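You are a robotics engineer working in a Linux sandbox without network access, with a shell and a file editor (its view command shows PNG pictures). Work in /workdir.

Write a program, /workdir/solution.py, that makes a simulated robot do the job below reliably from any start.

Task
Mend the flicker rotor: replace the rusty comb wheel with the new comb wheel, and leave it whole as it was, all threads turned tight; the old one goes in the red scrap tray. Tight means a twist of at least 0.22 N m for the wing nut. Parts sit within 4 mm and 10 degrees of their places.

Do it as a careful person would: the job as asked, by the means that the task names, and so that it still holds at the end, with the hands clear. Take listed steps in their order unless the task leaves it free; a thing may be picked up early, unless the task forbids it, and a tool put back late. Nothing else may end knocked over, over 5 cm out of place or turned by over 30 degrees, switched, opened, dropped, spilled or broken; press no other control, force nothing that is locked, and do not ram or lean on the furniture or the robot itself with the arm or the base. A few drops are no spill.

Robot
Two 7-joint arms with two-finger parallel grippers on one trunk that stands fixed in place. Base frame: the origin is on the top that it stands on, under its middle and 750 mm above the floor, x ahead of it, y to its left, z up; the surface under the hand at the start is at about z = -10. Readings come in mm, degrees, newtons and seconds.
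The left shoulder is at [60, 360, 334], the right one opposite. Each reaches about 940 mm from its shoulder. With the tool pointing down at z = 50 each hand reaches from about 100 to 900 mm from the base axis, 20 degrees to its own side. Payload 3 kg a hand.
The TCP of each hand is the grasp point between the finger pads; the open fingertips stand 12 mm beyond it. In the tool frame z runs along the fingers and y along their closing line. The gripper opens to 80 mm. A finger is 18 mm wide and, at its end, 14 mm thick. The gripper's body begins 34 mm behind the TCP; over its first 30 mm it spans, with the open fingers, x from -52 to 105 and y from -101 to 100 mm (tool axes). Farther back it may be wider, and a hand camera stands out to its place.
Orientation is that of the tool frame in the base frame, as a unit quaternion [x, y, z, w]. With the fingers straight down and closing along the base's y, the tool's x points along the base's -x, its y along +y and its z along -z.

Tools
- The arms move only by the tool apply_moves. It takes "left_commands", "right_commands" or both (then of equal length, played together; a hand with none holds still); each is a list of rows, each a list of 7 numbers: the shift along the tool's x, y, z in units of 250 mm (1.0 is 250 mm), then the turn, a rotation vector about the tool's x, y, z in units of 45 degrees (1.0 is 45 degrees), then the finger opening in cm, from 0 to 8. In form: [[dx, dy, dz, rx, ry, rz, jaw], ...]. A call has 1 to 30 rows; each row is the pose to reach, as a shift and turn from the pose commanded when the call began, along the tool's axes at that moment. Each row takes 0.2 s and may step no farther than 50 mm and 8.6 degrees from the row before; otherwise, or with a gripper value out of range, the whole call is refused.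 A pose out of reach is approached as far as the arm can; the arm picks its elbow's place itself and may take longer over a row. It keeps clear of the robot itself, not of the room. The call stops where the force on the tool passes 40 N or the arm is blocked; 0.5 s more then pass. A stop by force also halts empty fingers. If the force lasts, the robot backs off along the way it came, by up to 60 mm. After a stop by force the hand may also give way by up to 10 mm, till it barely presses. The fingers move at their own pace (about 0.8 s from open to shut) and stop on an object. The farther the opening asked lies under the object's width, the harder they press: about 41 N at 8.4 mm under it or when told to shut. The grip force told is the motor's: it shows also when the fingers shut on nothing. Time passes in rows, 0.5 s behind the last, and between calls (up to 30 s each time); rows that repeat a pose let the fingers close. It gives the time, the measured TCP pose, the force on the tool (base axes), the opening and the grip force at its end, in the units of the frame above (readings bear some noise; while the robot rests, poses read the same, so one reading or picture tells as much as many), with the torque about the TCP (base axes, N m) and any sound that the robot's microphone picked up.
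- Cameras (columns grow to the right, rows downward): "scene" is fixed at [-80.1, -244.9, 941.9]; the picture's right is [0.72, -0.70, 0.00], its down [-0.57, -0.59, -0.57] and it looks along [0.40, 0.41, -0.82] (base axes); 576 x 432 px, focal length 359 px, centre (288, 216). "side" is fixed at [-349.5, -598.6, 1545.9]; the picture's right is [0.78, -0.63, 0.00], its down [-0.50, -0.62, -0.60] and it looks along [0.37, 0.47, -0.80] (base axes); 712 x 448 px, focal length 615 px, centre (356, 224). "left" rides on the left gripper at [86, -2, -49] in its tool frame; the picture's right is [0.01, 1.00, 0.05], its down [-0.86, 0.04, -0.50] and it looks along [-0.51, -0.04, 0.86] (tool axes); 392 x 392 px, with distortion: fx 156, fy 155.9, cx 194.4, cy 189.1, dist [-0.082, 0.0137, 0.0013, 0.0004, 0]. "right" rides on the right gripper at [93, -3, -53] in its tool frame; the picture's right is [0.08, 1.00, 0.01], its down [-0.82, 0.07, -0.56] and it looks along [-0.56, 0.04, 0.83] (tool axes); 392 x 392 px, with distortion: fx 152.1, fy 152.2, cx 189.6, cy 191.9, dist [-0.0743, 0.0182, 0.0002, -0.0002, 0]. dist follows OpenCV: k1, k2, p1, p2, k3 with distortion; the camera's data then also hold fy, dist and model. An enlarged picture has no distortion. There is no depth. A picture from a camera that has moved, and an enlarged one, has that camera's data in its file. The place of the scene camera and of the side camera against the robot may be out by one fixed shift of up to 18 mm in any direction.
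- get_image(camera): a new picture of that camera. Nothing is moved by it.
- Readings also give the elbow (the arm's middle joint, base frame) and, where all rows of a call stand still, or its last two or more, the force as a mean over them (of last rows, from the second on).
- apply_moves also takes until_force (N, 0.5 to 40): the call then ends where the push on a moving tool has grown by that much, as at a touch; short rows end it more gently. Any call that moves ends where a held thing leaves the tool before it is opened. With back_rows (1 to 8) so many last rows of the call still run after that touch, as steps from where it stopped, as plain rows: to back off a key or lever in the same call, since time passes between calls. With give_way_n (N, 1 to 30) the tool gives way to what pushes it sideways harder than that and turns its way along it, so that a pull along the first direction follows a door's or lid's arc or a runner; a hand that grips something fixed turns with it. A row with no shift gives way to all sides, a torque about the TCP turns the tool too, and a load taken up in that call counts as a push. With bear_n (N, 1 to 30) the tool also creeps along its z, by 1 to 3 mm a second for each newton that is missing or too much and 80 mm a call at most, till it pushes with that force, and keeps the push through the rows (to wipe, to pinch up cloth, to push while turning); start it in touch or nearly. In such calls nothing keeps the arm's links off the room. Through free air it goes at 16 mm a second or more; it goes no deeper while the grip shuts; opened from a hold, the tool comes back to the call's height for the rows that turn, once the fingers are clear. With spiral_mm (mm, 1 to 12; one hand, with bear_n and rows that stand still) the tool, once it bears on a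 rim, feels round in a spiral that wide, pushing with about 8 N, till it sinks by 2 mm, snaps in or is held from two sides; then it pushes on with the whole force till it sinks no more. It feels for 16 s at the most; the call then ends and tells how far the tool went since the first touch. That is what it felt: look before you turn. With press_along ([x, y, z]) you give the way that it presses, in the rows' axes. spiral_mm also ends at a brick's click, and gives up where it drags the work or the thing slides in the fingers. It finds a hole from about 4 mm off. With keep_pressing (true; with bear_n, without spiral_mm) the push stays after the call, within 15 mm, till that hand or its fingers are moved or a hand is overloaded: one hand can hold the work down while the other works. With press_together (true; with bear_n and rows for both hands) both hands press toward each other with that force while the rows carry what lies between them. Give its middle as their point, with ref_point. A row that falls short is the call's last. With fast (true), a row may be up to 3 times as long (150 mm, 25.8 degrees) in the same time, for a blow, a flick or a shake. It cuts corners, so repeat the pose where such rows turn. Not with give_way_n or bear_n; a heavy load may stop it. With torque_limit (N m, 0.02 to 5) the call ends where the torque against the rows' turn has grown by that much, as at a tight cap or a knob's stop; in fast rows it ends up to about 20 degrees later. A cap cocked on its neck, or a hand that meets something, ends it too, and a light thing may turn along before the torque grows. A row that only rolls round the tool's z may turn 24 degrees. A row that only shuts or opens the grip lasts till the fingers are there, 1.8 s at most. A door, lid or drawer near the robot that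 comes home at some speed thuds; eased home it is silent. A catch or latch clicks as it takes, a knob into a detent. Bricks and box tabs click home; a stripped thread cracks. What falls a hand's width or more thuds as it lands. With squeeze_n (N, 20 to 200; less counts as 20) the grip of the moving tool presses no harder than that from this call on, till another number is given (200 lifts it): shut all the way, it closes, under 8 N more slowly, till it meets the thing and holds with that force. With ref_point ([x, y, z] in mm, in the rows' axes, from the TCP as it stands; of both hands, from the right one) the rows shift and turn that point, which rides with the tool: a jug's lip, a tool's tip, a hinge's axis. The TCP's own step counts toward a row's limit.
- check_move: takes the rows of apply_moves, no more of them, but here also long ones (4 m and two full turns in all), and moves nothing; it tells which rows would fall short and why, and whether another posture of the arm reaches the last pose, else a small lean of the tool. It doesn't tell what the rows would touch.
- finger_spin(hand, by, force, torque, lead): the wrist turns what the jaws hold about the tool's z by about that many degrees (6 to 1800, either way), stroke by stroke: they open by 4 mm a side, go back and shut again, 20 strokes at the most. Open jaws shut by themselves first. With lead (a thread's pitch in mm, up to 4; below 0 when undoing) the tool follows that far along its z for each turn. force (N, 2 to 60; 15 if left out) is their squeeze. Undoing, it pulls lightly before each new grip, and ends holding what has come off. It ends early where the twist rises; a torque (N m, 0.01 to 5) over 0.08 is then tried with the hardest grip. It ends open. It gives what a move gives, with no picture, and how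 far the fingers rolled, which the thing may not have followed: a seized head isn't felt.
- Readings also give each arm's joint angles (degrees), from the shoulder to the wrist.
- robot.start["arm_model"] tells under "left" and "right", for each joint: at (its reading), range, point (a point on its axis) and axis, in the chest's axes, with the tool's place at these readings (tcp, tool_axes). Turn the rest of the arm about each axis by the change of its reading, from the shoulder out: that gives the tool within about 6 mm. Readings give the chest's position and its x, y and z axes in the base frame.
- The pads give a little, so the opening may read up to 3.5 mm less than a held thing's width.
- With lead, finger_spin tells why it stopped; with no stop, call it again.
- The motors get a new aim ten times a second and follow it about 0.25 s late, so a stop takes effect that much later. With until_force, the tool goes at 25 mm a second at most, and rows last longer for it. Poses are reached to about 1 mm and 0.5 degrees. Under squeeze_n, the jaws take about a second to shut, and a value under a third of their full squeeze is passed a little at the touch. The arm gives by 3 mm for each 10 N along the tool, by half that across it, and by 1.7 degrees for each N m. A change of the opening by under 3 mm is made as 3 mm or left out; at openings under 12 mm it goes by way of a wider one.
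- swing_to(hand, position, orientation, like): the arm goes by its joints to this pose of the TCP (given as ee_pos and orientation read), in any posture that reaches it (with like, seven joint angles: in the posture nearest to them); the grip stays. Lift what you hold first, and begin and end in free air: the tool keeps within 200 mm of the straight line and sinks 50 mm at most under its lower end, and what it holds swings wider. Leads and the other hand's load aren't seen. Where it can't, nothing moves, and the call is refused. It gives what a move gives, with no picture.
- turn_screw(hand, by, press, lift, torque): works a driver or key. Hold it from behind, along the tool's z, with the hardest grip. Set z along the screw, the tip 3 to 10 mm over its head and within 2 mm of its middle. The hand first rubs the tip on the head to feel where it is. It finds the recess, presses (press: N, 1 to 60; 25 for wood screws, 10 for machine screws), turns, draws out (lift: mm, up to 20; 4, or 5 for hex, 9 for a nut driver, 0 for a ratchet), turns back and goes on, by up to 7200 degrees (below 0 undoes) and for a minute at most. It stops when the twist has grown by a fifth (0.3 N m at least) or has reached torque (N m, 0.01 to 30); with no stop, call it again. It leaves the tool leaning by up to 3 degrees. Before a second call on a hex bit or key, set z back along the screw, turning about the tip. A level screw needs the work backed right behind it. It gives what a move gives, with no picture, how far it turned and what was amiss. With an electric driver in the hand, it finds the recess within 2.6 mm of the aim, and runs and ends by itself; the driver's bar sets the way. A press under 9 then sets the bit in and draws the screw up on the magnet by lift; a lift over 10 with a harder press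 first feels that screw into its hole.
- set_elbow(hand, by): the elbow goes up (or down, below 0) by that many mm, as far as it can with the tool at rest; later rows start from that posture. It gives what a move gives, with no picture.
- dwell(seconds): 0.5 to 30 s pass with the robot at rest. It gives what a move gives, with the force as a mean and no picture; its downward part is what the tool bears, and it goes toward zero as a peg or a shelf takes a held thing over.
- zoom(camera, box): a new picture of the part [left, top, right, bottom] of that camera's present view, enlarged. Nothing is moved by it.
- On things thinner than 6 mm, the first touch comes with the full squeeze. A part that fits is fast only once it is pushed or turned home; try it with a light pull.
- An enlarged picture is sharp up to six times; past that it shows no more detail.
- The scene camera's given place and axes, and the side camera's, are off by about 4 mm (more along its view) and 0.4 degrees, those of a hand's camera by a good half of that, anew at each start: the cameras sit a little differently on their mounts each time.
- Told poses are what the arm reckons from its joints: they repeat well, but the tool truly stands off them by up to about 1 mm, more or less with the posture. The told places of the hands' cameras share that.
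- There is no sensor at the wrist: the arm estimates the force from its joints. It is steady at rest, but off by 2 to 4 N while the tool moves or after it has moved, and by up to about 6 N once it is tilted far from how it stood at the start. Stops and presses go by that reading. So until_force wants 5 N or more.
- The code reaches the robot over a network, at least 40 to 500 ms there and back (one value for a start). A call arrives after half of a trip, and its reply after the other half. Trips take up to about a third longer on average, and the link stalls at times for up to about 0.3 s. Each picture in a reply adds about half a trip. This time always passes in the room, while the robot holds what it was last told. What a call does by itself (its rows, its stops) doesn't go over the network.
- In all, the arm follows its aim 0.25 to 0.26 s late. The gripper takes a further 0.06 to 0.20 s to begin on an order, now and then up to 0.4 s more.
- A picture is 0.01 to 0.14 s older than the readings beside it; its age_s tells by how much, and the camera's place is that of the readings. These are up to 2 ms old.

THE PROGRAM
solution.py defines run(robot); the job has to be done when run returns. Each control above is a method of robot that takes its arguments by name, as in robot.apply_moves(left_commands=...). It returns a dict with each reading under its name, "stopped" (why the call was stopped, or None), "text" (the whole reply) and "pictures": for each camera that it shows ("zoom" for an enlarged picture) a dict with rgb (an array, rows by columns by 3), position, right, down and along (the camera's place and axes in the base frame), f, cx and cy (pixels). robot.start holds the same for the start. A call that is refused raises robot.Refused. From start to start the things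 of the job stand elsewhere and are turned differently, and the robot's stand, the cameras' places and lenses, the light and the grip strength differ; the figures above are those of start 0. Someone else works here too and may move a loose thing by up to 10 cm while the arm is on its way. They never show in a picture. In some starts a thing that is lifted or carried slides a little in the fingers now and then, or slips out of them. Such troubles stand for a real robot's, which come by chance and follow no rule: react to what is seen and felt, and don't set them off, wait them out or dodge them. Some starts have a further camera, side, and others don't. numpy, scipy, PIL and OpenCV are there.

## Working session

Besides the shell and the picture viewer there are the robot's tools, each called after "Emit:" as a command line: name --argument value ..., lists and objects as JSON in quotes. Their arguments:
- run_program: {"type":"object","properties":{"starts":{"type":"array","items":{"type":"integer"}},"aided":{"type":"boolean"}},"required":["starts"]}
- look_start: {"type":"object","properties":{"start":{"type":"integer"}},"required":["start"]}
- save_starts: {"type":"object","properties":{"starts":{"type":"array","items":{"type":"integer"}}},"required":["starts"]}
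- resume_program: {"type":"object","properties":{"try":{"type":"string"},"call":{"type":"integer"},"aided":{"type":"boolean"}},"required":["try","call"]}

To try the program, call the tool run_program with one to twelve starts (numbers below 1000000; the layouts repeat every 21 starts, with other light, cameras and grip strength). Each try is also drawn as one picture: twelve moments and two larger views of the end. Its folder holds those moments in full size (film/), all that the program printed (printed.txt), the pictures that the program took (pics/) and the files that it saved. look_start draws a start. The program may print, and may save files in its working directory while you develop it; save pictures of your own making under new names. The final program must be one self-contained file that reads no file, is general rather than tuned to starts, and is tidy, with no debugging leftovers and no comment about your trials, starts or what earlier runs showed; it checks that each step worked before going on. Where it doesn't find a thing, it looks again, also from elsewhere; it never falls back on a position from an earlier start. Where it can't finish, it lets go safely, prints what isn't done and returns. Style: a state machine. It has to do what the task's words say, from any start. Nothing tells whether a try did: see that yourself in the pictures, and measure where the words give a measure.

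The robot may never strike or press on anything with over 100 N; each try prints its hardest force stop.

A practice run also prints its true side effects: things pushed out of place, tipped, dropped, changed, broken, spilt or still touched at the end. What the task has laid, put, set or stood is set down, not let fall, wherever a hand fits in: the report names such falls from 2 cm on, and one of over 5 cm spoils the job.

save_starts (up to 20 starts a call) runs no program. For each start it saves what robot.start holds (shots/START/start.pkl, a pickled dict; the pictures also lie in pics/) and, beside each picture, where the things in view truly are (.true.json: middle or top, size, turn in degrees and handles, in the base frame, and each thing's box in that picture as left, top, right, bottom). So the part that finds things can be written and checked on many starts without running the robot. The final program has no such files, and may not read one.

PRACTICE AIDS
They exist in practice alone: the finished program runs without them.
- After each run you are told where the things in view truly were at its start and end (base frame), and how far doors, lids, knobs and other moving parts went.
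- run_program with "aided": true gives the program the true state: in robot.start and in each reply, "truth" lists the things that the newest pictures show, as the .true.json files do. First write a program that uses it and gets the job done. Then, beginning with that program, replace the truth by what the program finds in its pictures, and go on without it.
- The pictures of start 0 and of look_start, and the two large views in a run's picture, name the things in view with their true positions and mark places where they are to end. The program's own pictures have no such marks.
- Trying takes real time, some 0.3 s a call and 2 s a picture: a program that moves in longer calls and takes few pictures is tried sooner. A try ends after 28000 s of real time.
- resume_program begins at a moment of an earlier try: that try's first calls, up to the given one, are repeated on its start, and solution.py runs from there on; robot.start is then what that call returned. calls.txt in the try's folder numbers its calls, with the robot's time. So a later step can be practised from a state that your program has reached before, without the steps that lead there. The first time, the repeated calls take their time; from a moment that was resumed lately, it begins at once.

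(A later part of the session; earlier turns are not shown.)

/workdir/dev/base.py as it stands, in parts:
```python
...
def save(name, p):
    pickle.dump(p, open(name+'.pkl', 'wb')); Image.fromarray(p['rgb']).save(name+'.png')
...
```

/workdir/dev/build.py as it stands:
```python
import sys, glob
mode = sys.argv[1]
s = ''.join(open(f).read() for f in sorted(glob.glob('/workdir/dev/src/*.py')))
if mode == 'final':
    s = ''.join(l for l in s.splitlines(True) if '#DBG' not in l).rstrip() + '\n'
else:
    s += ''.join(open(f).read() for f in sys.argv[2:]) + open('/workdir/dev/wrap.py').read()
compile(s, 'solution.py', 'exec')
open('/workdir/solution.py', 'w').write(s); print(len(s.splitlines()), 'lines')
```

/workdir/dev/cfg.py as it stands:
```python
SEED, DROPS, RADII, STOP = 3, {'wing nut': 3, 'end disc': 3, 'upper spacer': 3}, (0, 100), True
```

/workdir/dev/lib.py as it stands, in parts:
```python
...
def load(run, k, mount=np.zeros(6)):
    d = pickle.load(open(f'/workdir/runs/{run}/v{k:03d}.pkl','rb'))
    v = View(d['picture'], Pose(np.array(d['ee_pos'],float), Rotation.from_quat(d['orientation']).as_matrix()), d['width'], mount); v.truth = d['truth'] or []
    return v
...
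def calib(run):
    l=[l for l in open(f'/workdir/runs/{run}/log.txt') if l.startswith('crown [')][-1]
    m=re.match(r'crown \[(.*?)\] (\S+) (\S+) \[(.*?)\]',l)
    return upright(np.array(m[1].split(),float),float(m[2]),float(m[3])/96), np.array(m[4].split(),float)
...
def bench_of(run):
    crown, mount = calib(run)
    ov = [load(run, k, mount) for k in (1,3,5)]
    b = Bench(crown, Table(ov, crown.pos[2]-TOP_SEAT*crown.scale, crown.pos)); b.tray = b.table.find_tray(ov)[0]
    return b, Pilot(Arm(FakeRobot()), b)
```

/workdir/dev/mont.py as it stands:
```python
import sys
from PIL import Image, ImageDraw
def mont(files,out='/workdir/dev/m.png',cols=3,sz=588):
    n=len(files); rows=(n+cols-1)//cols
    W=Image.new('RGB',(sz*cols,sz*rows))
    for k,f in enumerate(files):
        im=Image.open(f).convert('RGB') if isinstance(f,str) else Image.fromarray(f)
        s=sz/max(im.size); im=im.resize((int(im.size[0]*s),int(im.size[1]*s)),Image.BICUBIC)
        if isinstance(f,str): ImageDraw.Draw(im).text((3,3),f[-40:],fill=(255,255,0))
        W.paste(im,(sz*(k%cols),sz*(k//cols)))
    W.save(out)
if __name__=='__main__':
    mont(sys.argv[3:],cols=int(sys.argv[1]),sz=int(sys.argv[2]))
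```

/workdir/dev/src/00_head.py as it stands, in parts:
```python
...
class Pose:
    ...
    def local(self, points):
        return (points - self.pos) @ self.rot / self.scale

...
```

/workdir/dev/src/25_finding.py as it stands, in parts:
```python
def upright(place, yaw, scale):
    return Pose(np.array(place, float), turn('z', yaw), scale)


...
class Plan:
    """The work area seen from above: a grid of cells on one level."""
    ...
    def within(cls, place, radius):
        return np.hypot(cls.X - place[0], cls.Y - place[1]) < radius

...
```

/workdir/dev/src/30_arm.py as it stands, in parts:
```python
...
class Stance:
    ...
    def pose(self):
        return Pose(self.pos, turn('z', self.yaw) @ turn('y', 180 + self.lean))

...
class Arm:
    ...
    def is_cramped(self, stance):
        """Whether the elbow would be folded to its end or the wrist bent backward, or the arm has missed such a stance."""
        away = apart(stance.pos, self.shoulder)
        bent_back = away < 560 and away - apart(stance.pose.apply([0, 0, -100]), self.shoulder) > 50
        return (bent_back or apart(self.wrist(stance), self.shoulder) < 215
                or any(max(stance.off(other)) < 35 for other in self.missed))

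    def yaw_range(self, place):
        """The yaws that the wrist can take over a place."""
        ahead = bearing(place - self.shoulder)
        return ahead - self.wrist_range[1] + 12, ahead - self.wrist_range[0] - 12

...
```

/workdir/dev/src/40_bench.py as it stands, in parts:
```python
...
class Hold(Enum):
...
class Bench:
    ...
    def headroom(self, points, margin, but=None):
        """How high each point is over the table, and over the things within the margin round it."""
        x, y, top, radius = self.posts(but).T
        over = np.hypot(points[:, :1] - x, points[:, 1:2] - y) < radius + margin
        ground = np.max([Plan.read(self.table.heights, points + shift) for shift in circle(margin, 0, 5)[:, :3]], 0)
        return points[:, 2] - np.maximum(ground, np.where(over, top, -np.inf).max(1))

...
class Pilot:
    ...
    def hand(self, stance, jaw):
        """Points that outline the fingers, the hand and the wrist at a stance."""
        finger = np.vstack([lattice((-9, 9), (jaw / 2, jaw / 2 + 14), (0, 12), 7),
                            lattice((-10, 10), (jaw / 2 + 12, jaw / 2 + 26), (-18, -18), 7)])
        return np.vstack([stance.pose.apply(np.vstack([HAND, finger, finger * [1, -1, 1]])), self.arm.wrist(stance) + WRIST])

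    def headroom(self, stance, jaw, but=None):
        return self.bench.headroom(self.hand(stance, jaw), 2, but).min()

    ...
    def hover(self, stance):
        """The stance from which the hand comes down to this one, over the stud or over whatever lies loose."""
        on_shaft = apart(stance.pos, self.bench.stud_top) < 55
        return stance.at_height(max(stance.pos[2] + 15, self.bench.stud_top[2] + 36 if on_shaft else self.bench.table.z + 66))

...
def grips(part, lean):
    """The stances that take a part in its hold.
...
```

Emit:
run_program --starts '[1,12,13,14,16,19]' --aided true

```text
start 1: the program ran to its end; ended at 654 s after 407 calls; force stops 0; side effects: none; picture: runs/038_start1/film.png
truly, at the start (base frame, mm): comb wheel middle [364.0, 128.0, 62.0], turned -96.0 degrees; comb wheel middle [385.0, 320.0, 5.0], turned -135.0 degrees; comb wheel middle [364.0, 128.0, 116.0], turned -96.0 degrees; end disc middle [364.0, 128.0, 127.0], turned -96.0 degrees; wing nut middle [364.0, 128.0, 140.0], turned 108.0 degrees; rusty comb wheel middle [364.0, 128.0, 89.0], turned -96.0 degrees; red scrap tray inside top [259.0, -215.0, 1.0], turned -93.0 degrees; leaflet middle [625.0, 108.0, 129.0], turned -95.0 degrees
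truly, at the end (base frame, mm): comb wheel middle [364.0, 128.0, 62.0], turned -98.0 degrees; comb wheel middle [364.0, 128.0, 89.0], turned -101.0 degrees; comb wheel middle [364.0, 128.0, 115.0], turned -103.0 degrees; end disc middle [364.0, 128.0, 126.0], turned -114.0 degrees; wing nut middle [364.0, 128.0, 139.0], turned -162.0 degrees; rusty comb wheel middle [261.0, -216.0, 9.0], turned -157.0 degrees; red scrap tray inside top [259.0, -215.0, 1.0], turned -93.0 degrees; red scrap tray middle [259.0, -215.0, 12.0], turned -93.0 degrees
The rotor is mended and the rusty wheel lies in the scrap tray.

start 12: the program ran to its end; ended at 696 s after 397 calls; force stops 0; side effects: none; picture: runs/038_start12/film.png
truly, at the start (base frame, mm): comb wheel middle [305.0, 127.0, 57.0], turned -80.0 degrees; brass spacer middle [305.0, 127.0, 71.0], turned -80.0 degrees; comb wheel middle [227.0, 234.0, 0.0], turned 50.0 degrees; brass spacer middle [305.0, 127.0, 98.0], turned -80.0 degrees; comb wheel middle [305.0, 127.0, 111.0], turned -80.0 degrees; end disc middle [305.0, 127.0, 122.0], turned -80.0 degrees; wing nut middle [305.0, 127.0, 137.0], turned 163.0 degrees; rusty comb wheel middle [305.0, 127.0, 84.0], turned -80.0 degrees; red scrap tray inside top [488.0, -221.0, -4.0], turned -63.0 degrees; leaflet middle [582.0, 169.0, 129.0], turned -81.0 degrees; red scrap tray middle [488.0, -221.0, 8.0], turned -63.0 degrees
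truly, at the end (base frame, mm): comb wheel middle [305.0, 127.0, 57.0], turned -81.0 degrees; brass spacer middle [305.0, 127.0, 71.0], turned -83.0 degrees; comb wheel middle [305.0, 127.0, 84.0], turned 97.0 degrees; brass spacer middle [305.0, 126.0, 97.0], turned -85.0 degrees; comb wheel middle [305.0, 127.0, 110.0], turned -86.0 degrees; end disc middle [305.0, 126.0, 121.0], turned -97.0 degrees; wing nut middle [305.0, 127.0, 134.0], turned -53.0 degrees; rusty comb wheel middle [487.0, -221.0, 4.0], turned -95.0 degrees; red scrap tray inside top [488.0, -221.0, -4.0], turned -63.0 degrees; red scrap tray middle [488.0, -221.0, 8.0], turned -63.0 degrees; leaflet middle [582.0, 169.0, 129.0], turned -81.0 degrees
The rotor is mended and the rusty wheel lies in the scrap tray.

start 13: the program ran to its end; ended at 704 s after 476 calls; force stops 0; side effects: none; picture: runs/038_start13/film.png
truly, at the start (base frame, mm): comb wheel middle [295.0, 120.0, 60.0], turned -86.0 degrees; comb wheel middle [346.0, 226.0, 4.0], turned 97.0 degrees; comb wheel middle [295.0, 120.0, 112.0], turned -86.0 degrees; end disc middle [295.0, 120.0, 122.0], turned -86.0 degrees; wing nut middle [295.0, 120.0, 135.0], turned -86.0 degrees; rusty comb wheel middle [295.0, 120.0, 86.0], turned -86.0 degrees; red scrap tray inside top [271.0, -226.0, 1.0], turned -103.0 degrees; leaflet middle [574.0, 127.0, 133.0], turned -89.0 degrees
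truly, at the end (base frame, mm): comb wheel middle [295.0, 120.0, 60.0], turned -87.0 degrees; comb wheel middle [295.0, 120.0, 86.0], turned 90.0 degrees; comb wheel middle [295.0, 120.0, 112.0], turned -93.0 degrees; end disc middle [294.0, 120.0, 122.0], turned -112.0 degrees; wing nut middle [295.0, 120.0, 135.0], turned 175.0 degrees; rusty comb wheel middle [270.0, -226.0, 8.0], turned -83.0 degrees; red scrap tray inside top [271.0, -226.0, 1.0], turned -103.0 degrees; red scrap tray middle [271.0, -226.0, 11.0], turned -103.0 degrees
PUT_ON new wheel : the new wheel does not go on
The rotor is mended and the rusty wheel lies in the scrap tray.

start 14: the program ran to its end; ended at 733 s after 415 calls; force stops 0; side effects: none; picture: runs/038_start14/film.png
truly, at the start (base frame, mm): comb wheel middle [360.0, 110.0, 59.0], turned -96.0 degrees; brass spacer middle [360.0, 110.0, 73.0], turned -96.0 degrees; comb wheel middle [219.0, 144.0, 2.0], turned 96.0 degrees; brass spacer middle [360.0, 110.0, 100.0], turned -96.0 degrees; comb wheel middle [360.0, 110.0, 113.0], turned -96.0 degrees; end disc middle [360.0, 110.0, 123.0], turned -96.0 degrees; wing nut middle [360.0, 110.0, 137.0], turned -96.0 degrees; rusty comb wheel middle [360.0, 110.0, 86.0], turned -96.0 degrees; red scrap tray inside top [251.0, -186.0, -2.0], turned -51.0 degrees; leaflet middle [636.0, 80.0, 117.0], turned -105.0 degrees; flicker case middle [704.0, 630.0, 92.0], turned -71.0 degrees
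truly, at the end (base frame, mm): comb wheel middle [360.0, 110.0, 59.0], turned -97.0 degrees; brass spacer middle [360.0, 110.0, 73.0], turned -99.0 degrees; comb wheel middle [360.0, 110.0, 86.0], turned 80.0 degrees; brass spacer middle [360.0, 110.0, 99.0], turned -105.0 degrees; comb wheel middle [360.0, 110.0, 113.0], turned -102.0 degrees; end disc middle [360.0, 109.0, 123.0], turned -124.0 degrees; wing nut middle [360.0, 110.0, 136.0], turned 112.0 degrees; rusty comb wheel middle [253.0, -184.0, 6.0], turned -110.0 degrees; red scrap tray inside top [251.0, -186.0, -2.0], turned -51.0 degrees; red scrap tray middle [251.0, -186.0, 10.0], turned -51.0 degrees
The rotor is mended and the rusty wheel lies in the scrap tray.

start 16: the program ran to its end; ended at 619 s after 414 calls; force stops 0; side effects: none; picture: runs/038_start16/film.png
truly, at the start (base frame, mm): comb wheel middle [281.0, 82.0, 64.0], turned -93.0 degrees; comb wheel middle [359.0, 341.0, 5.0], turned 75.0 degrees; comb wheel middle [281.0, 82.0, 120.0], turned -93.0 degrees; end disc middle [281.0, 82.0, 131.0], turned -93.0 degrees; wing nut middle [281.0, 82.0, 146.0], turned 113.0 degrees; rusty comb wheel middle [281.0, 82.0, 92.0], turned -93.0 degrees; red scrap tray inside top [340.0, -173.0, 1.0], turned -87.0 degrees; leaflet middle [560.0, 22.0, 140.0], turned -94.0 degrees; flicker case middle [555.0, 610.0, 101.0], turned -100.0 degrees; red scrap tray middle [340.0, -173.0, 11.0], turned -87.0 degrees
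truly, at the end (base frame, mm): comb wheel middle [281.0, 82.0, 64.0], turned -95.0 degrees; comb wheel middle [281.0, 83.0, 92.0], turned 85.0 degrees; comb wheel middle [281.0, 82.0, 119.0], turned -98.0 degrees; end disc middle [281.0, 82.0, 130.0], turned -126.0 degrees; wing nut middle [281.0, 82.0, 144.0], turned 150.0 degrees; rusty comb wheel middle [339.0, -171.0, 8.0], turned -78.0 degrees; red scrap tray inside top [340.0, -173.0, 1.0], turned -87.0 degrees; red scrap tray middle [340.0, -173.0, 11.0], turned -87.0 degrees; leaflet middle [560.0, 22.0, 140.0], turned -94.0 degrees
PICK_UP end disc : the end disc is not where it was
The rotor is mended and the rusty wheel lies in the scrap tray.

start 19: the program ran to its end; ended at 653 s after 447 calls; force stops 0; side effects: none; picture: runs/038_start19/film.png
truly, at the start (base frame, mm): comb wheel middle [341.0, 55.0, 63.0], turned -82.0 degrees; comb wheel middle [300.0, 203.0, 3.0], turned -155.0 degrees; brass spacer middle [341.0, 55.0, 104.0], turned -82.0 degrees; comb wheel middle [341.0, 55.0, 118.0], turned -82.0 degrees; end disc middle [341.0, 55.0, 129.0], turned -82.0 degrees; wing nut middle [341.0, 55.0, 143.0], turned -82.0 degrees; rusty comb wheel middle [341.0, 55.0, 91.0], turned -82.0 degrees; red scrap tray inside top [262.0, -192.0, -1.0], turned -114.0 degrees; leaflet middle [598.0, 98.0, 120.0], turned -78.0 degrees
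truly, at the end (base frame, mm): comb wheel middle [341.0, 55.0, 63.0], turned -84.0 degrees; comb wheel middle [341.0, 55.0, 90.0], turned -175.0 degrees; comb wheel middle [341.0, 55.0, 118.0], turned -88.0 degrees; end disc middle [340.0, 55.0, 129.0], turned -120.0 degrees; wing nut middle [341.0, 55.0, 143.0], turned 132.0 degrees; rusty comb wheel middle [264.0, -192.0, 7.0], turned -67.0 degrees; red scrap tray inside top [262.0, -192.0, -1.0], turned -114.0 degrees; red scrap tray middle [262.0, -192.0, 11.0], turned -114.0 degrees
The rotor is mended and the rusty wheel lies in the scrap tray.
```

```bash
cd /workdir/dev && W=230 ./lg 038_start13 "TROUBLE" 45 32; grep -c "leant on" ../runs/038*/log.txt; grep -c thread_on ../runs/038*/log.txt
```

```text
STATE PICK_UP new wheel
 225 apply 6 t 318.8 [339.7 -29.4 70.5] yaw 104.9 lean 36.3 w 47.2 
 226 apply 5 t 320.4 [339.6 -30.8 72.5] yaw 105.4 lean 0.1 w 47.2 
 227 apply 3 t 321.8 [339.1 -30.1 156.3] yaw 104.9 lean 0.1 w 47.2 
 228 apply 7 t 324.0 [347.7 227.2 156.2] yaw 104.8 lean 0.2 w 47.2 
 229 apply 3 t 325.2 [347.1 227.4 62.8] yaw 105.0 lean -0.2 w 47.2 
sight 0.84 [346.1 225.8 -3.5] 7.35 tilt 0.0 from [346.7 227.2 -3.9]
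 231 apply 1 t 326.6 [346.2 226.3 52.1] yaw 105.0 lean -0.2 w 47.2 
 232 apply 14 {uf6.0} t 330.0 [346.2 225.8 12.8] yaw 105.0 lean 0.2 w 47.2 
 233 apply 1 t 331.3 [346.2 225.8 12.9] yaw 105.0 lean 0.2 w 28.5 
 234 apply 10 {uf28} t 333.9 [346.8 226. 62. ] yaw 105.0 lean 0.3 w 28.5 
STATE DECIDE new wheel
STATE PUT_ON new wheel
 237 apply 3 t 335.9 [347.8 225.3 171.3] yaw 105.0 lean 0.3 w 28.5 
 238 apply 3 t 337.3 [295.8 119.7 170. ] yaw 101.6 lean -0.0 w 28.5 
in_fingers 0.71 -0.0 [-0.2 0.2 -0.1] 1.44
grasp new wheel 0.71 [0.79, -0.05, -1.02] yaw -0.81 tilt 0.82 y 0.19
 240 apply 1 t 338.4 [295.2 120.6 160.4] yaw 102.2 lean 0.4 w 28.5 
 241 apply 1 t 339.2 [294.9 121.3 155.9] yaw 102.2 lean -0.1 w 28.5 
 242 apply 21 {uf8} t 342.9 [295.1 120.8 132.5] yaw 102.2 lean 0.1 w 28.5 stopped in row 15 TOUCH
thread_on [ 0.2 -0.1 27.9]
 243 apply 1 t 343.8 [295. 121. 134.2] yaw 102.2 lean 0.5 w 28.5 
 244 apply 16 {uf8} t 345.1 [295. 120.9 132.6] yaw 102.2 lean 0.6 w 28.5 stopped in row 4 TOUCH
thread_on [ 0.1 -0. 28. ]
 245 apply 1 t 346.0 [295.5 121.7 133.4] yaw 102.2 lean 0.0 w 28.5 
 246 apply 16 {uf8} t 347.2 [295.7 121.8 133.4] yaw 102.2 lean 0.0 w 28.5 stopped in row 3 TOUCH
thread_on [ 0.8 0.9 28.8]
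 247 apply 1 t 348.1 [294.7 122.1 135.3] yaw 102.2 lean 0.0 w 28.5 
 248 apply 17 {uf8} t 349.6 [294.7 121.2 131.8] yaw 102.2 lean 0.3 w 28.5 stopped in row 4 TOUCH
thread_on [-0.2 0.3 27.2]
 249 apply 1 t 350.4 [294.1 122.8 134.3] yaw 102.2 lean 0.3 w 28.5 
 250 apply 16 {uf8} t 351.7 [293.5 122.4 132.9] yaw 102.7 lean 0.4 w 28.5 stopped in row 3 TOUCH
thread_on [-1.4 1.5 28.3]
 251 apply 1 t 352.6 [294.1 121.3 134.9] yaw 102.2 lean 0.4 w 28.5 
 252 apply 16 {uf8} t 355.2 [294.4 120.8 119.9] yaw 102.3 lean 0.2 w 28.5 stopped in row 10 TOUCH
thread_on [-0.5 -0.1 15.3]
 253 apply 1 t 356.1 [294.8 120.8 121.7] yaw 101.8 lean 0.0 w 28.5 
 254 apply 10 {uf8} t 357.2 [294.7 120.7 120.4] yaw 101.8 lean 0.0 w 28.5 stopped in row 2 TOUCH
thread_on [-0.2 -0.2 15.8]
 255 apply 1 t 358.1 [295.1 120.6 121.9] yaw 102.3 lean 0.1 w 28.5 
 256 apply 10 {uf8} t 359.6 [294.8 120.6 118.3] yaw 102.6 lean 0.3 w 28.5 stopped in row 4 TOUCH
thread_on [-0.1 -0.3 13.7]
 257 apply 1 t 360.4 [294.8 120.6 118.3] yaw 102.3 lean 0.2 w 28.5 
TROUBLE PUT_ON the new wheel does not go on
STATE RECOVER new wheel
 258 apply 11 {uf25} t 363.3 [295. 120.3 172.7] yaw 102.1 lean 0.3 w 28.5 
STATE DECIDE new wheel
STATE PUT_ON new wheel
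in_fingers 0.57 0.13 [ 0.3 -1.4 0.2] 3.29
grasp new wheel 0.69 [0.06, -0.07, 0.71] yaw -1.39 tilt 3.29 y 0.11
 262 apply 2 t 365.1 [295.2 120. 161.3] yaw 103.5 lean -3.1 w 28.5 
 263 apply 2 t 366.2 [295.4 119.8 157. ] yaw 103.5 lean -2.8 w 28.5 
 264 apply 21 {uf8} t 371.0 [295.1 120.1 114.9] yaw 103.4 lean -2.7 w 28.5 
 265 apply 6 {uf8} t 372.9 [294.9 120.5 103. ] yaw 103.8 lean -3.0 w 28.5 
thread_on [-0.1 0.4 -1.7]
 266 apply 1 t 373.9 [294.9 120.6 103.1] yaw 103.8 lean -3.0 w 47.5 
 267 apply 6 t 375.7 [295.7 119.4 181.3] yaw 103.8 lean -3.0 w 47.5 
seated [(0.74, array([-0.3, 0.1, 0.1]), -1.9)]
STATE DECIDE new wheel
STATE PICK_UP upper spacer
 271 apply 13 t 379.9 [401.3 23.7 180.4] yaw -0.1 lean 0.1 w 44.5 
 272 apply 3 t 381.2 [400.2 24.2 62.3] yaw 0.1 lean 0.1 w 44.5 
sight 0.89 [400.4 23.6 -3.9] -101.03 tilt 0.0 from [400.8 23.7 -3.8]
 274 apply 1 t 382.6 [400.5 24.2 51.2] yaw 0.1 lean -0.1 w 44.5 
 275 apply 14 {uf6.0} t 386.1 [400.7 23.8 10.3] yaw 0.1 lean -0.0 w 44.5 
 276 apply 1 t 387.8 [400.6 23.7 10.3] yaw 0.1 lean -0.0 w 25.5 
 277 apply 11 {uf28} t 390.6 [400.7 23.3 62.3] yaw 0.1 lean -0.0 w 25.5 
STATE DECIDE upper spacer
STATE PUT_ON upper spacer
 280 apply 3 t 392.4 [401. 23.3 171.4] yaw 0.1 lean 0.1 w 25.5 
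 281 apply 14 t 395.9 [294.5 120.5 170.8] yaw 104.8 lean 0.2 w 25.5 
in_fingers 0.97 0.0 [-0. 0.2 -0.1] 0.21
../runs/038_start1/log.txt:0
../runs/038_start12/log.txt:0
../runs/038_start13/log.txt:0
../runs/038_start14/log.txt:0
../runs/038_start16/log.txt:0
../runs/038_start19/log.txt:0
../runs/038_start1/log.txt:5
../runs/038_start12/log.txt:4
../runs/038_start13/log.txt:12
../runs/038_start14/log.txt:4
../runs/038_start16/log.txt:4
../runs/038_start19/log.txt:4
```

```bash
cd /workdir/dev && echo "SEED, DROPS, RADII, STOP = 5, {'end disc': 2, 'top wheel': 2, 'upper spacer': 2, 'rusty wheel': 2}, (60, 170), False" > cfg.py; python3 build.py dev cfg.py x4.py
```

```text
1781 lines
```

Emit:
run_program --starts '[4,7,9]' --aided true

```text
start 4: the program ran to its end; ended at 288 s after 202 calls; force stops 0; side effects: rotor disc was dropped, not set down; picture: runs/039_start4/film.png
truly, at the start (base frame, mm): comb wheel middle [354.0, 39.0, 67.0], turned -98.0 degrees; comb wheel middle [189.0, 219.0, 7.0], turned 62.0 degrees; brass spacer middle [354.0, 39.0, 109.0], turned -98.0 degrees; comb wheel middle [354.0, 39.0, 123.0], turned -98.0 degrees; end disc middle [354.0, 39.0, 134.0], turned -98.0 degrees; wing nut middle [354.0, 39.0, 148.0], turned 98.0 degrees; rusty comb wheel middle [354.0, 39.0, 95.0], turned -98.0 degrees; red scrap tray inside top [218.0, -228.0, 3.0], turned -105.0 degrees; flicker case middle [706.0, 492.0, 107.0], turned -41.0 degrees; leaflet middle [538.0, 45.0, 127.0], turned -92.0 degrees
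truly, at the end (base frame, mm): comb wheel middle [354.0, 39.0, 67.0], turned -98.0 degrees; comb wheel middle [189.0, 219.0, 7.0], turned 62.0 degrees; brass spacer middle [353.0, 39.0, 109.0], turned -98.0 degrees; comb wheel middle [353.0, 39.0, 123.0], turned -98.0 degrees; end disc middle [402.0, -70.0, 2.0], turned -65.0 degrees; wing nut middle [347.0, 205.0, 10.0], turned -50.0 degrees; rusty comb wheel middle [354.0, 39.0, 95.0], turned -98.0 degrees; red scrap tray inside top [218.0, -228.0, 3.0], turned -105.0 degrees; leaflet middle [538.0, 45.0, 127.0], turned -92.0 degrees; red scrap tray middle [218.0, -228.0, 13.0], turned -105.0 degrees
DROP end disc 129 [([402.0, -70.0, 2.0], 'tilt', 0, 'r', 119, 'h', 0)]
PICK_UP end disc : the end disc is out of reach
PICK_UP end disc : the end disc is out of reach
PICK_UP end disc : the end disc is out of reach
PICK_UP end disc : the end disc is out of reach
PICK_UP end disc : the end disc is out of reach
PICK_UP end disc : the end disc is out of reach
PICK_UP end disc : the end disc is out of reach
PICK_UP end disc : the end disc is out of reach
Giving up: the end disc is out of reach. Not done: scrapping the rusty wheel, rebuilding the rotor with the new wheel, tightening the wing nut

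start 7: the program ran to its end; ended at 300 s after 200 calls; force stops 0; side effects: rotor disc was dropped, not set down; picture: runs/039_start7/film.png
truly, at the start (base frame, mm): comb wheel middle [233.0, 149.0, 65.0], turned -81.0 degrees; brass spacer middle [233.0, 149.0, 79.0], turned -81.0 degrees; comb wheel middle [77.0, 209.0, 5.0], turned -132.0 degrees; brass spacer middle [233.0, 149.0, 107.0], turned -81.0 degrees; comb wheel middle [233.0, 149.0, 121.0], turned -81.0 degrees; end disc middle [233.0, 149.0, 132.0], turned -81.0 degrees; wing nut middle [233.0, 149.0, 147.0], turned -37.0 degrees; rusty comb wheel middle [233.0, 149.0, 93.0], turned -81.0 degrees; red scrap tray inside top [208.0, -135.0, 1.0], turned -78.0 degrees; leaflet middle [448.0, 189.0, 136.0], turned -92.0 degrees; flicker case middle [396.0, 681.0, 108.0], turned -53.0 degrees
truly, at the end (base frame, mm): comb wheel middle [233.0, 149.0, 65.0], turned -81.0 degrees; brass spacer middle [233.0, 149.0, 79.0], turned -81.0 degrees; comb wheel middle [77.0, 209.0, 5.0], turned -132.0 degrees; brass spacer middle [233.0, 149.0, 107.0], turned -81.0 degrees; comb wheel middle [233.0, 149.0, 121.0], turned -81.0 degrees; end disc middle [285.0, 36.0, 1.0], turned -84.0 degrees; wing nut middle [400.0, -156.0, 8.0], turned -111.0 degrees; rusty comb wheel middle [233.0, 149.0, 93.0], turned -81.0 degrees; red scrap tray inside top [208.0, -135.0, 1.0], turned -78.0 degrees; leaflet middle [448.0, 189.0, 136.0], turned -92.0 degrees; red scrap tray middle [208.0, -135.0, 12.0], turned -78.0 degrees
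DROP end disc 129 [([285.0, 36.0, 1.0], 'tilt', 0, 'r', 124, 'h', 1)]
PICK_UP end disc : the end disc is out of reach
PICK_UP end disc : the end disc is out of reach
PICK_UP end disc : the end disc is out of reach
PICK_UP end disc : the end disc is out of reach
PICK_UP end disc : the end disc is out of reach
PICK_UP end disc : the end disc is out of reach
PICK_UP end disc : the end disc is out of reach
PICK_UP end disc : the end disc is out of reach
Giving up: the end disc is out of reach. Not done: scrapping the rusty wheel, rebuilding the rotor with the new wheel, tightening the wing nut

start 9: the program ran to its end; ended at 370 s after 349 calls; force stops 0; side effects: none; picture: runs/039_start9/film.png
truly, at the start (base frame, mm): comb wheel middle [306.0, 44.0, 54.0], turned -102.0 degrees; brass spacer middle [306.0, 44.0, 67.0], turned -102.0 degrees; comb wheel middle [342.0, 294.0, -2.0], turned 1.0 degrees; brass spacer middle [306.0, 44.0, 93.0], turned -102.0 degrees; comb wheel middle [306.0, 44.0, 106.0], turned -102.0 degrees; end disc middle [306.0, 44.0, 117.0], turned -102.0 degrees; wing nut middle [306.0, 44.0, 130.0], turned 110.0 degrees; rusty comb wheel middle [306.0, 44.0, 80.0], turned -102.0 degrees; red scrap tray inside top [191.0, -149.0, -5.0], turned -90.0 degrees; leaflet middle [574.0, 91.0, 114.0], turned -111.0 degrees; flicker case middle [673.0, 452.0, 97.0], turned -105.0 degrees
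truly, at the end (base frame, mm): comb wheel middle [306.0, 44.0, 54.0], turned -102.0 degrees; brass spacer middle [306.0, 44.0, 67.0], turned -102.0 degrees; comb wheel middle [342.0, 294.0, -2.0], turned 1.0 degrees; brass spacer middle [306.0, 44.0, 93.0], turned -102.0 degrees; comb wheel middle [353.0, -50.0, -2.0], turned -71.0 degrees; end disc middle [397.0, 172.0, -7.0], turned -81.0 degrees; wing nut middle [360.0, -168.0, 1.0], turned 70.0 degrees; rusty comb wheel middle [306.0, 44.0, 80.0], turned -102.0 degrees; red scrap tray inside top [191.0, -149.0, -5.0], turned -90.0 degrees; leaflet middle [577.0, 91.0, 114.0], turned -110.0 degrees; red scrap tray middle [191.0, -149.0, 6.0], turned -90.0 degrees
DROP end disc 129 [([358.0, -69.0, -7.0], 'tilt', 0, 'r', 124, 'h', 0)]
DROP end disc 152 [([376.0, -89.0, -7.0], 'tilt', 0, 'r', 150, 'h', 0)]
DROP top wheel 131 [([353.0, -50.0, -2.0], 'tilt', 0, 'r', 105, 'h', 0)]
PICK_UP top wheel : the arm fell short
PICK_UP top wheel : the top wheel is out of reach
PICK_UP top wheel : the top wheel is out of reach
PICK_UP top wheel : the top wheel is out of reach
PICK_UP top wheel : the top wheel is out of reach
PICK_UP top wheel : the top wheel is out of reach
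PICK_UP top wheel : the top wheel is out of reach
PICK_UP top wheel : the top wheel is out of reach
Giving up: the top wheel is out of reach. Not done: scrapping the rusty wheel, rebuilding the rotor with the new wheel, tightening the wing nut
```

```bash
cd /workdir/dev && W=230 ./lg 039_start4 "TROUBLE" 16 4; echo; W=230 ./lg 039_start7 "TROUBLE" 8 4; echo;  W=230 ./lg 039_start9 "TROUBLE" 22 24; cat t5.py; cat lib.py
```

```text
 176 apply 10 t 247.8 [403.9 -70.2 214.5] yaw -0.2 lean -10.0 w 80.1 
 177 apply 3 t 249.2 [404.8 -69.3 117.6] yaw 0.2 lean -10.2 w 80.1 
 181 apply 1 t 251.1 [404.9 -69.2 143.1] yaw 0.4 lean -10.2 w 80.1 
 182 apply 21 t 256.0 [311.5 -69.5 142.4] yaw 157.6 lean 42.3 w 80.1 
 183 apply 3 t 257.3 [298.9 -69.9 142.8] yaw 179.9 lean 49.9 w 80.1 
 184 apply 3 t 258.6 [298.9 -70.1 56.1] yaw 179.7 lean 49.9 w 80.1 
examine [0.81, 0.76, 0.83] [402.5 -70.1 -0.4] tilt 2.03 yaw 0.25 low -0.2
STATE DECIDE end disc
STATE PICK_UP end disc
TROUBLE PICK_UP the end disc is out of reach
STATE RECOVER end disc
 186 apply 1 t 260.9 [299. -70.1 56.2] yaw 179.6 lean 49.8 w 80.1 
 187 apply 3 {uf25} t 262.1 [298.8 -70.6 71. ] yaw 179.6 lean 49.8 w 80.1 
STATE DECIDE end disc

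 180 apply 2 t 267.0 [286. 36.1 155.4] yaw 45.1 lean -9.6 w 79.5 
 181 apply 12 t 270.3 [283.7 36.2 155.7] yaw 135.2 lean -9.5 w 79.5 
 182 apply 2 t 271.6 [283.9 36.5 115.5] yaw 135.2 lean -9.9 w 79.5 
examine [0.79, 0.82, 0.86] [285.1 35. -2.4] tilt 0.4 yaw 0.12 low 0.27
STATE DECIDE end disc
STATE PICK_UP end disc
TROUBLE PICK_UP the end disc is out of reach
STATE RECOVER end disc
 184 apply 1 t 274.0 [283.8 36.5 115.1] yaw 135.2 lean -9.9 w 79.5 
 185 apply 3 {uf25} t 275.4 [284.1 36.4 130.1] yaw 135.2 lean -9.9 w 79.5 
STATE DECIDE end disc

 287 apply 4 t 325.0 [353.7 -48.5 205.7] yaw 75.1 lean -10.3 w 79.7 
 288 apply 3 t 326.2 [353.4 -48.5 108.7] yaw 75.1 lean -9.4 w 79.7 
 292 apply 1 t 327.4 [354. -49.1 112.9] yaw 75.1 lean -10.0 w 79.7 
 293 apply 8 t 329.5 [351.8 -48.6 113.8] yaw 135.0 lean -9.8 w 79.7 
 294 apply 1 t 330.3 [351.3 -49.4 109.4] yaw 134.7 lean -9.8 w 79.7 
examine [0.96, 0.92, 0.93] [353. -50. -9.] tilt 0.52 yaw 19.45 low 0.52
STATE DECIDE top wheel
STATE PICK_UP top wheel
 298 apply 1 t 333.3 [351.5 -49.1 118. ] yaw 134.7 lean -9.8 w 47.7 
 299 apply 10 t 335.9 [352. -51.7 118.3] yaw 59.9 lean -27.8 w 47.7 
 300 apply 2 t 336.9 [353. -52.1 56.4] yaw 60.0 lean -28.3 w 47.7 
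sight 0.73 [353.4 -49.7 -9.7] 19.18 tilt 0.0 from [353. -50. -9.5]
 302 apply 1 t 338.2 [352.3 -51.4 46.3] yaw 60.2 lean -27.9 w 47.7 
 303 apply 21 {uf6.0} t 340.1 [353.3 -51. 38.9] yaw 60.0 lean -27.6 w 47.7 
 304 apply 5 {uf6.0} t 341.7 [352.1 -51.6 46.3] yaw 60.6 lean -27.9 w 47.7 
TROUBLE PICK_UP the arm fell short
STATE RECOVER top wheel
 305 apply 1 t 342.5 [352. -51.6 46.1] yaw 60.6 lean -27.9 w 47.7 
 306 apply 3 {uf25} t 343.6 [351.2 -51.6 61.3] yaw 60.6 lean -27.7 w 47.7 
STATE DECIDE top wheel
STATE PICK_UP top wheel
 307 check row 4 (row 4: joint 6 at its end (1 is at the shoulder); short by 34.0 mm and 0.0 degrees; another posture of the arm reaches the last pose)
 308 check row 8 (row 8: joint 6 at its end (1 is at the shoulder); short by 34.0 mm and 0.0 degrees; another posture of the arm reaches the last pose)
 309 check row 6, 7, 14 (row 6: joint 6 at its end (1 is at the shoulder); short by 15.0 mm and 0.0 degrees; another posture of the arm reaches the last
 310 check row 20 (row 20: joint 6 at its end (1 is at the shoulder); short by 34.0 mm and 0.0 degrees; another posture of the arm reaches the last pose
TROUBLE PICK_UP the top wheel is out of reach
STATE RECOVER top wheel
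 311 apply 1 t 345.1 [351.3 -51.5 61.2] yaw 60.6 lean -27.9 w 47.7 
 312 apply 3 {uf25} t 346.2 [352.3 -52.1 76.5] yaw 60.6 lean -27.7 w 47.7 
STATE DECIDE top wheel
STATE PICK_UP top wheel
 313 check row 4 (row 4: joint 6 at its end (1 is at the shoulder); short by 36.0 mm and 0.0 degrees; another posture of the arm reaches the last pose)
 314 check row 8 (row 8: joint 6 at its end (1 is at the shoulder); short by 36.0 mm and 0.0 degrees; another posture of the arm reaches the last pose)
 315 check row 14 (row 14: joint 6 at its end (1 is at the shoulder); short by 36.0 mm and 0.0 degrees; another posture of the arm reaches the last pose
 316 check row 20 (row 20: joint 6 at its end (1 is at the shoulder); short by 36.0 mm and 0.0 degrees; another posture of the arm reaches the last pose
TROUBLE PICK_UP the top wheel is out of reach
STATE RECOVER top wheel
 317 apply 1 t 347.7 [352.3 -52. 76.3] yaw 60.6 lean -27.6 w 47.7 
 318 apply 3 {uf25} t 348.9 [351.9 -52.2 91.3] yaw 60.6 lean -27.9 w 47.7 
STATE DECIDE top wheel
from lib import *
for run, n, pose in (('037_start16', 1, lambda b: upright([274,-1.4,b.table.z],105,b.crown.scale)), ('036_start14', 4, lambda b: upright([491,243,b.table.z],105,b.crown.scale))):
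    b,p = bench_of(run); part=[b.stack.pop() for _ in range(n)][-1]; part.pose=pose(b); part.hold=Hold.ANYHOW; b.loose.append(part)
    print(run, Plan.read(b.table.heights, np.array([[x,243.] for x in range(440,560,10)])))
    for lean in (0,-15,-28,20,36,48):
        r=[]
        for s in grips(part,lean):
            h=p.headroom(s,part.jaw,part); lo,hi=p.arm.yaw_range(s.pos)
            if h>-2: r.append((s.yaw,'' if lo<s.yaw<hi else 'Y','C' if p.arm.is_cramped(p.hover(s)) else ''))
        print(lean,' '.join('%d%s%s'%x for x in r))
import glob, pickle, sys, re, time
import numpy as np
np.set_printoptions(precision=2, suppress=True, linewidth=170)
exec(''.join(open(f).read() for f in sorted(glob.glob('/workdir/dev/src/*.py'))))
from mont import mont
def draw(v, items, k=2):
    im = cv2.resize(np.clip(v.rgb*min(2.0, 110/v.rgb.mean()),0,255).astype(np.uint8), None, fx=k, fy=k, interpolation=cv2.INTER_CUBIC)
    m = cv2.resize(v.open.astype(np.uint8), None, fx=k, fy=k); cs,_ = cv2.findContours(1-m, cv2.RETR_LIST, cv2.CHAIN_APPROX_NONE); cv2.drawContours(im, cs, -1, (0,120,255), 1)
    for sh, po in items:
        for p in v.outline(sh, po)[1]: cv2.circle(im, tuple(np.rint(np.clip((p+.5)*k-.5,-999,9999)).astype(int)), 1, (0,255,0), -1)
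    return im
def oldview(run, name, idx, mount=np.zeros(6)):
    """pictures of the exploring runs: tool pose from the printed line"""
    p = pickle.load(open(f'/workdir/runs/{run}/{name}.pkl','rb'))
    best=None
    for l in open(f'/workdir/runs/{run}/printed.txt'):
        m = re.search(r'\| t [\d.]+ \[(.*?)\] yaw (\S+) z \[(.*?)\].* w ([\d.]+)', l)
        if not m: continue
        pos = np.array(m.group(1).split(), float); z = np.array(m.group(3).split(), float)/57.3; z = np.array([*z, -np.sqrt(1-z@z)])
        a = np.radians(float(m.group(2))); x = -np.array([np.cos(a), np.sin(a), 0]); x[2] = -(x@z)/z[2]; x /= np.linalg.norm(x)
        tool = Pose(pos, np.stack([x, np.cross(z, x), z], 1))
        e = np.linalg.norm(tool.local(p['position'])-[90,0,-51])
        if best is None or e<best[0]: best=(e,tool,float(m.group(4)))
    return View(p, best[1], best[2], mount)
def load(run, k, mount=np.zeros(6)):
    d = pickle.load(open(f'/workdir/runs/{run}/v{k:03d}.pkl','rb'))
    v = View(d['picture'], Pose(np.array(d['ee_pos'],float), Rotation.from_quat(d['orientation']).as_matrix()), d['width'], mount); v.truth = d['truth'] or []
    return v
def runs(*pat): return [f.split('/')[-1] for p in pat for f in sorted(glob.glob(f'/workdir/runs/{p}_start*'), key=lambda f:int(f.split('start')[-1]))]
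def log(*a): pass
def calib(run):
    l=[l for l in open(f'/workdir/runs/{run}/log.txt') if l.startswith('crown [')][-1]
    m=re.match(r'crown \[(.*?)\] (\S+) (\S+) \[(.*?)\]',l)
    return upright(np.array(m[1].split(),float),float(m[2]),float(m[3])/96), np.array(m[4].split(),float)
def after(run, text):
    t=open(f'/workdir/runs/{run}/log.txt').read(); t=t[t.index(text):]
    return int(re.search(r' v(\d\d\d)',t)[1])
class FakeRobot:
    def __init__(s): s.start = pickle.load(open('/workdir/shots/0/start.pkl','rb'))
    def check_move(s, **k): return {'text': 'every row is in reach'}
def bench_of(run):
    crown, mount = calib(run)
    ov = [load(run, k, mount) for k in (1,3,5)]
    b = Bench(crown, Table(ov, crown.pos[2]-TOP_SEAT*crown.scale, crown.pos)); b.tray = b.table.find_tray(ov)[0]
    return b, Pilot(Arm(FakeRobot()), b)
```

```bash
cd /workdir/dev && cat > t5.py <<'E'
from lib import *
for run, n, xy in (('039_start4', 2, (402.5,-70.1)), ('039_start7', 2, (285.1,35)), ('039_start9', 3, (353,-50))):
    b,p = bench_of(run); part=[b.stack.pop() for _ in range(n)][-1]; part.pose=upright([*xy,b.table.z],0,b.crown.scale); part.hold=Hold.ANYHOW; b.loose.append(part)
    print(run, b.crown.pos, b.table.z)
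    for lean in (0,-15,-28,20,36,48):
        r=[]
        for s in grips(part,lean):
            h=p.headroom(s,part.jaw,part); lo,hi=p.arm.yaw_range(s.pos)
            if h>-2: r.append((s.yaw,'' if lo<s.yaw<hi else 'Y','C' if p.arm.is_cramped(p.hover(s)) else ''))
        print(lean,' '.join('%d%s%s'%x for x in r))
    for s in grips(part,0)[8:18]:
        pts=p.hand(s,part.jaw); h=b.headroom(pts,2,part); k=h.argmin(); print('   ', s.yaw, round(h[k],1), s.pose.local(pts[k]), pts[k])
E
python3 t5.py
```

```text
039_start4 [353.5  39.  114.7] -0.853489583333328
0 
-15 
-28 
20 
36 
48 
    30 -84.9 [-10. 102. -34.] [360.16  23.23  45.65]
    45 -114.3 [ -20. -102.  -34.] [ 488.77 -128.08   45.65]
    60 -140.7 [ -20. -102.  -34.] [ 500.83 -103.78   45.65]
    75 -149.5 [ -20. -102.  -34.] [506.2  -77.18  45.65]
    90 -149.5 [   0. -102.  -34.] [504.5  -70.1   45.65]
    105 -140.7 [  20. -102.  -34.] [506.2  -63.02  45.65]
    120 -131.9 [  20. -102.  -34.] [500.83 -36.42  45.65]
    135 -111.1 [108. -20. -46.] [ 493.01 -132.33   57.65]
    150 -137.5 [108. -20. -46.] [ 506.03 -106.78   57.65]
    165 -146.3 [108. -20. -46.] [512.   -78.73  57.65]
039_start7 [233.8 148.6 112.8] -2.788333333333327
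0 
-15 
-28 
20 
36 
48 
    30 -71.1 [-20.    72.86 -34.  ] [265.99 108.1   43.71]
    45 -71.1 [-20.    72.86 -34.  ] [247.72 100.66  43.71]
    60 -96.7 [ -20. -102.  -34.] [383.43   1.32  43.71]
    75 -114.3 [ -20. -102.  -34.] [388.8   27.92  43.71]
    90 -105.5 [ -10. -102.  -34.] [387.1   45.    43.71]
    105 -114.3 [  20. -102.  -34.] [388.8   42.08  43.71]
    120 -87.9 [  20. -102.  -34.] [383.43  68.68  43.71]
    135 -67.1 [108. -20. -46.] [375.61 -27.23  55.71]
    150 -102.3 [108. -20. -46.] [388.63  -1.68  55.71]
    165 -111.1 [108. -20. -46.] [394.6   26.37  55.71]
039_start9 [306.3  44.   99.2] -9.454427083333329
0 
-15 
-28 
20 
36 240C
48 225C 240C
    30 -89.4 [-10. 102. -34.] [310.66  43.33  40.55]
    45 -58.7 [-20.    92.29 -34.  ] [301.89  29.4   40.55]
    60 -58.0 [ -20. -102.  -34.] [451.33 -83.68  40.55]
    75 -75.6 [ -20. -102.  -34.] [456.7  -57.08  40.55]
    90 -66.8 [ -20. -102.  -34.] [455.   -30.    40.55]
    105 -75.6 [  20. -102.  -34.] [456.7  -42.92  40.55]
    120 -49.2 [  20. -102.  -34.] [451.33 -16.32  40.55]
    135 -5.2 [  20. -102.  -34.] [439.27   7.98  40.55]
    150 -63.6 [108. -20. -46.] [456.53 -86.68  52.55]
    165 -72.4 [108. -20. -46.] [462.5  -58.63  52.55]
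```

```bash
cd /workdir/dev && python3 - <<'E'
import json,glob
for s in (4,7,9):
    for f in glob.glob(f'/workdir/shots/{s}/pics/*scene.true.json'):
        d=json.load(open(f))
        for t in (d if isinstance(d,list) else d.get('things',d)):
            if 'leaf' in t['name']: print(s,t)
E
cat > t6.py <<'E'
from lib import *
ims=[]
for run in ('039_start4','039_start7','039_start9'):
    b,p = bench_of(run)
    crown, mount = calib(run)
    v=load(run,3,mount)
    im=cv2.resize(v.rgb.astype(np.uint8),(450,450)); ims.append(im)
    h=np.clip((b.table.heights-b.table.z),0,255).astype(np.uint8)
    im=np.dstack([h,h,h]); im[Plan.within(b.crown.pos,48)]=(0,200,0)
    ims.append(cv2.resize(im[::-1,::-1][40:190,90:240],(450,450),interpolation=cv2.INTER_NEAREST))
from PIL import Image
Image.fromarray(np.vstack([np.hstack(ims[0::2]),np.hstack(ims[1::2])])).save('m.png')
E
python3 t6.py
```

```text
4 {'name': 'leaflet', 'centre': [538.0, 45.0, 127.0], 'size': [404.0, 185.0, 255.0], 'yaw': -92.0, 'tilt': 0, 'foot_top_z': [-1.0, 254.0], 'box': [67, 197, 223, 432]}
7 {'name': 'leaflet', 'centre': [448.0, 189.0, 136.0], 'size': [439.0, 201.0, 278.0], 'yaw': -92.0, 'tilt': 0, 'foot_top_z': [-2.0, 275.0], 'box': [303, 78, 510, 290]}
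9 {'name': 'leaflet', 'centre': [574.0, 91.0, 114.0], 'size': [391.0, 179.0, 247.0], 'yaw': -111.0, 'tilt': 0, 'foot_top_z': [-10.0, 237.0], 'box': [245, 77, 414, 259]}
```

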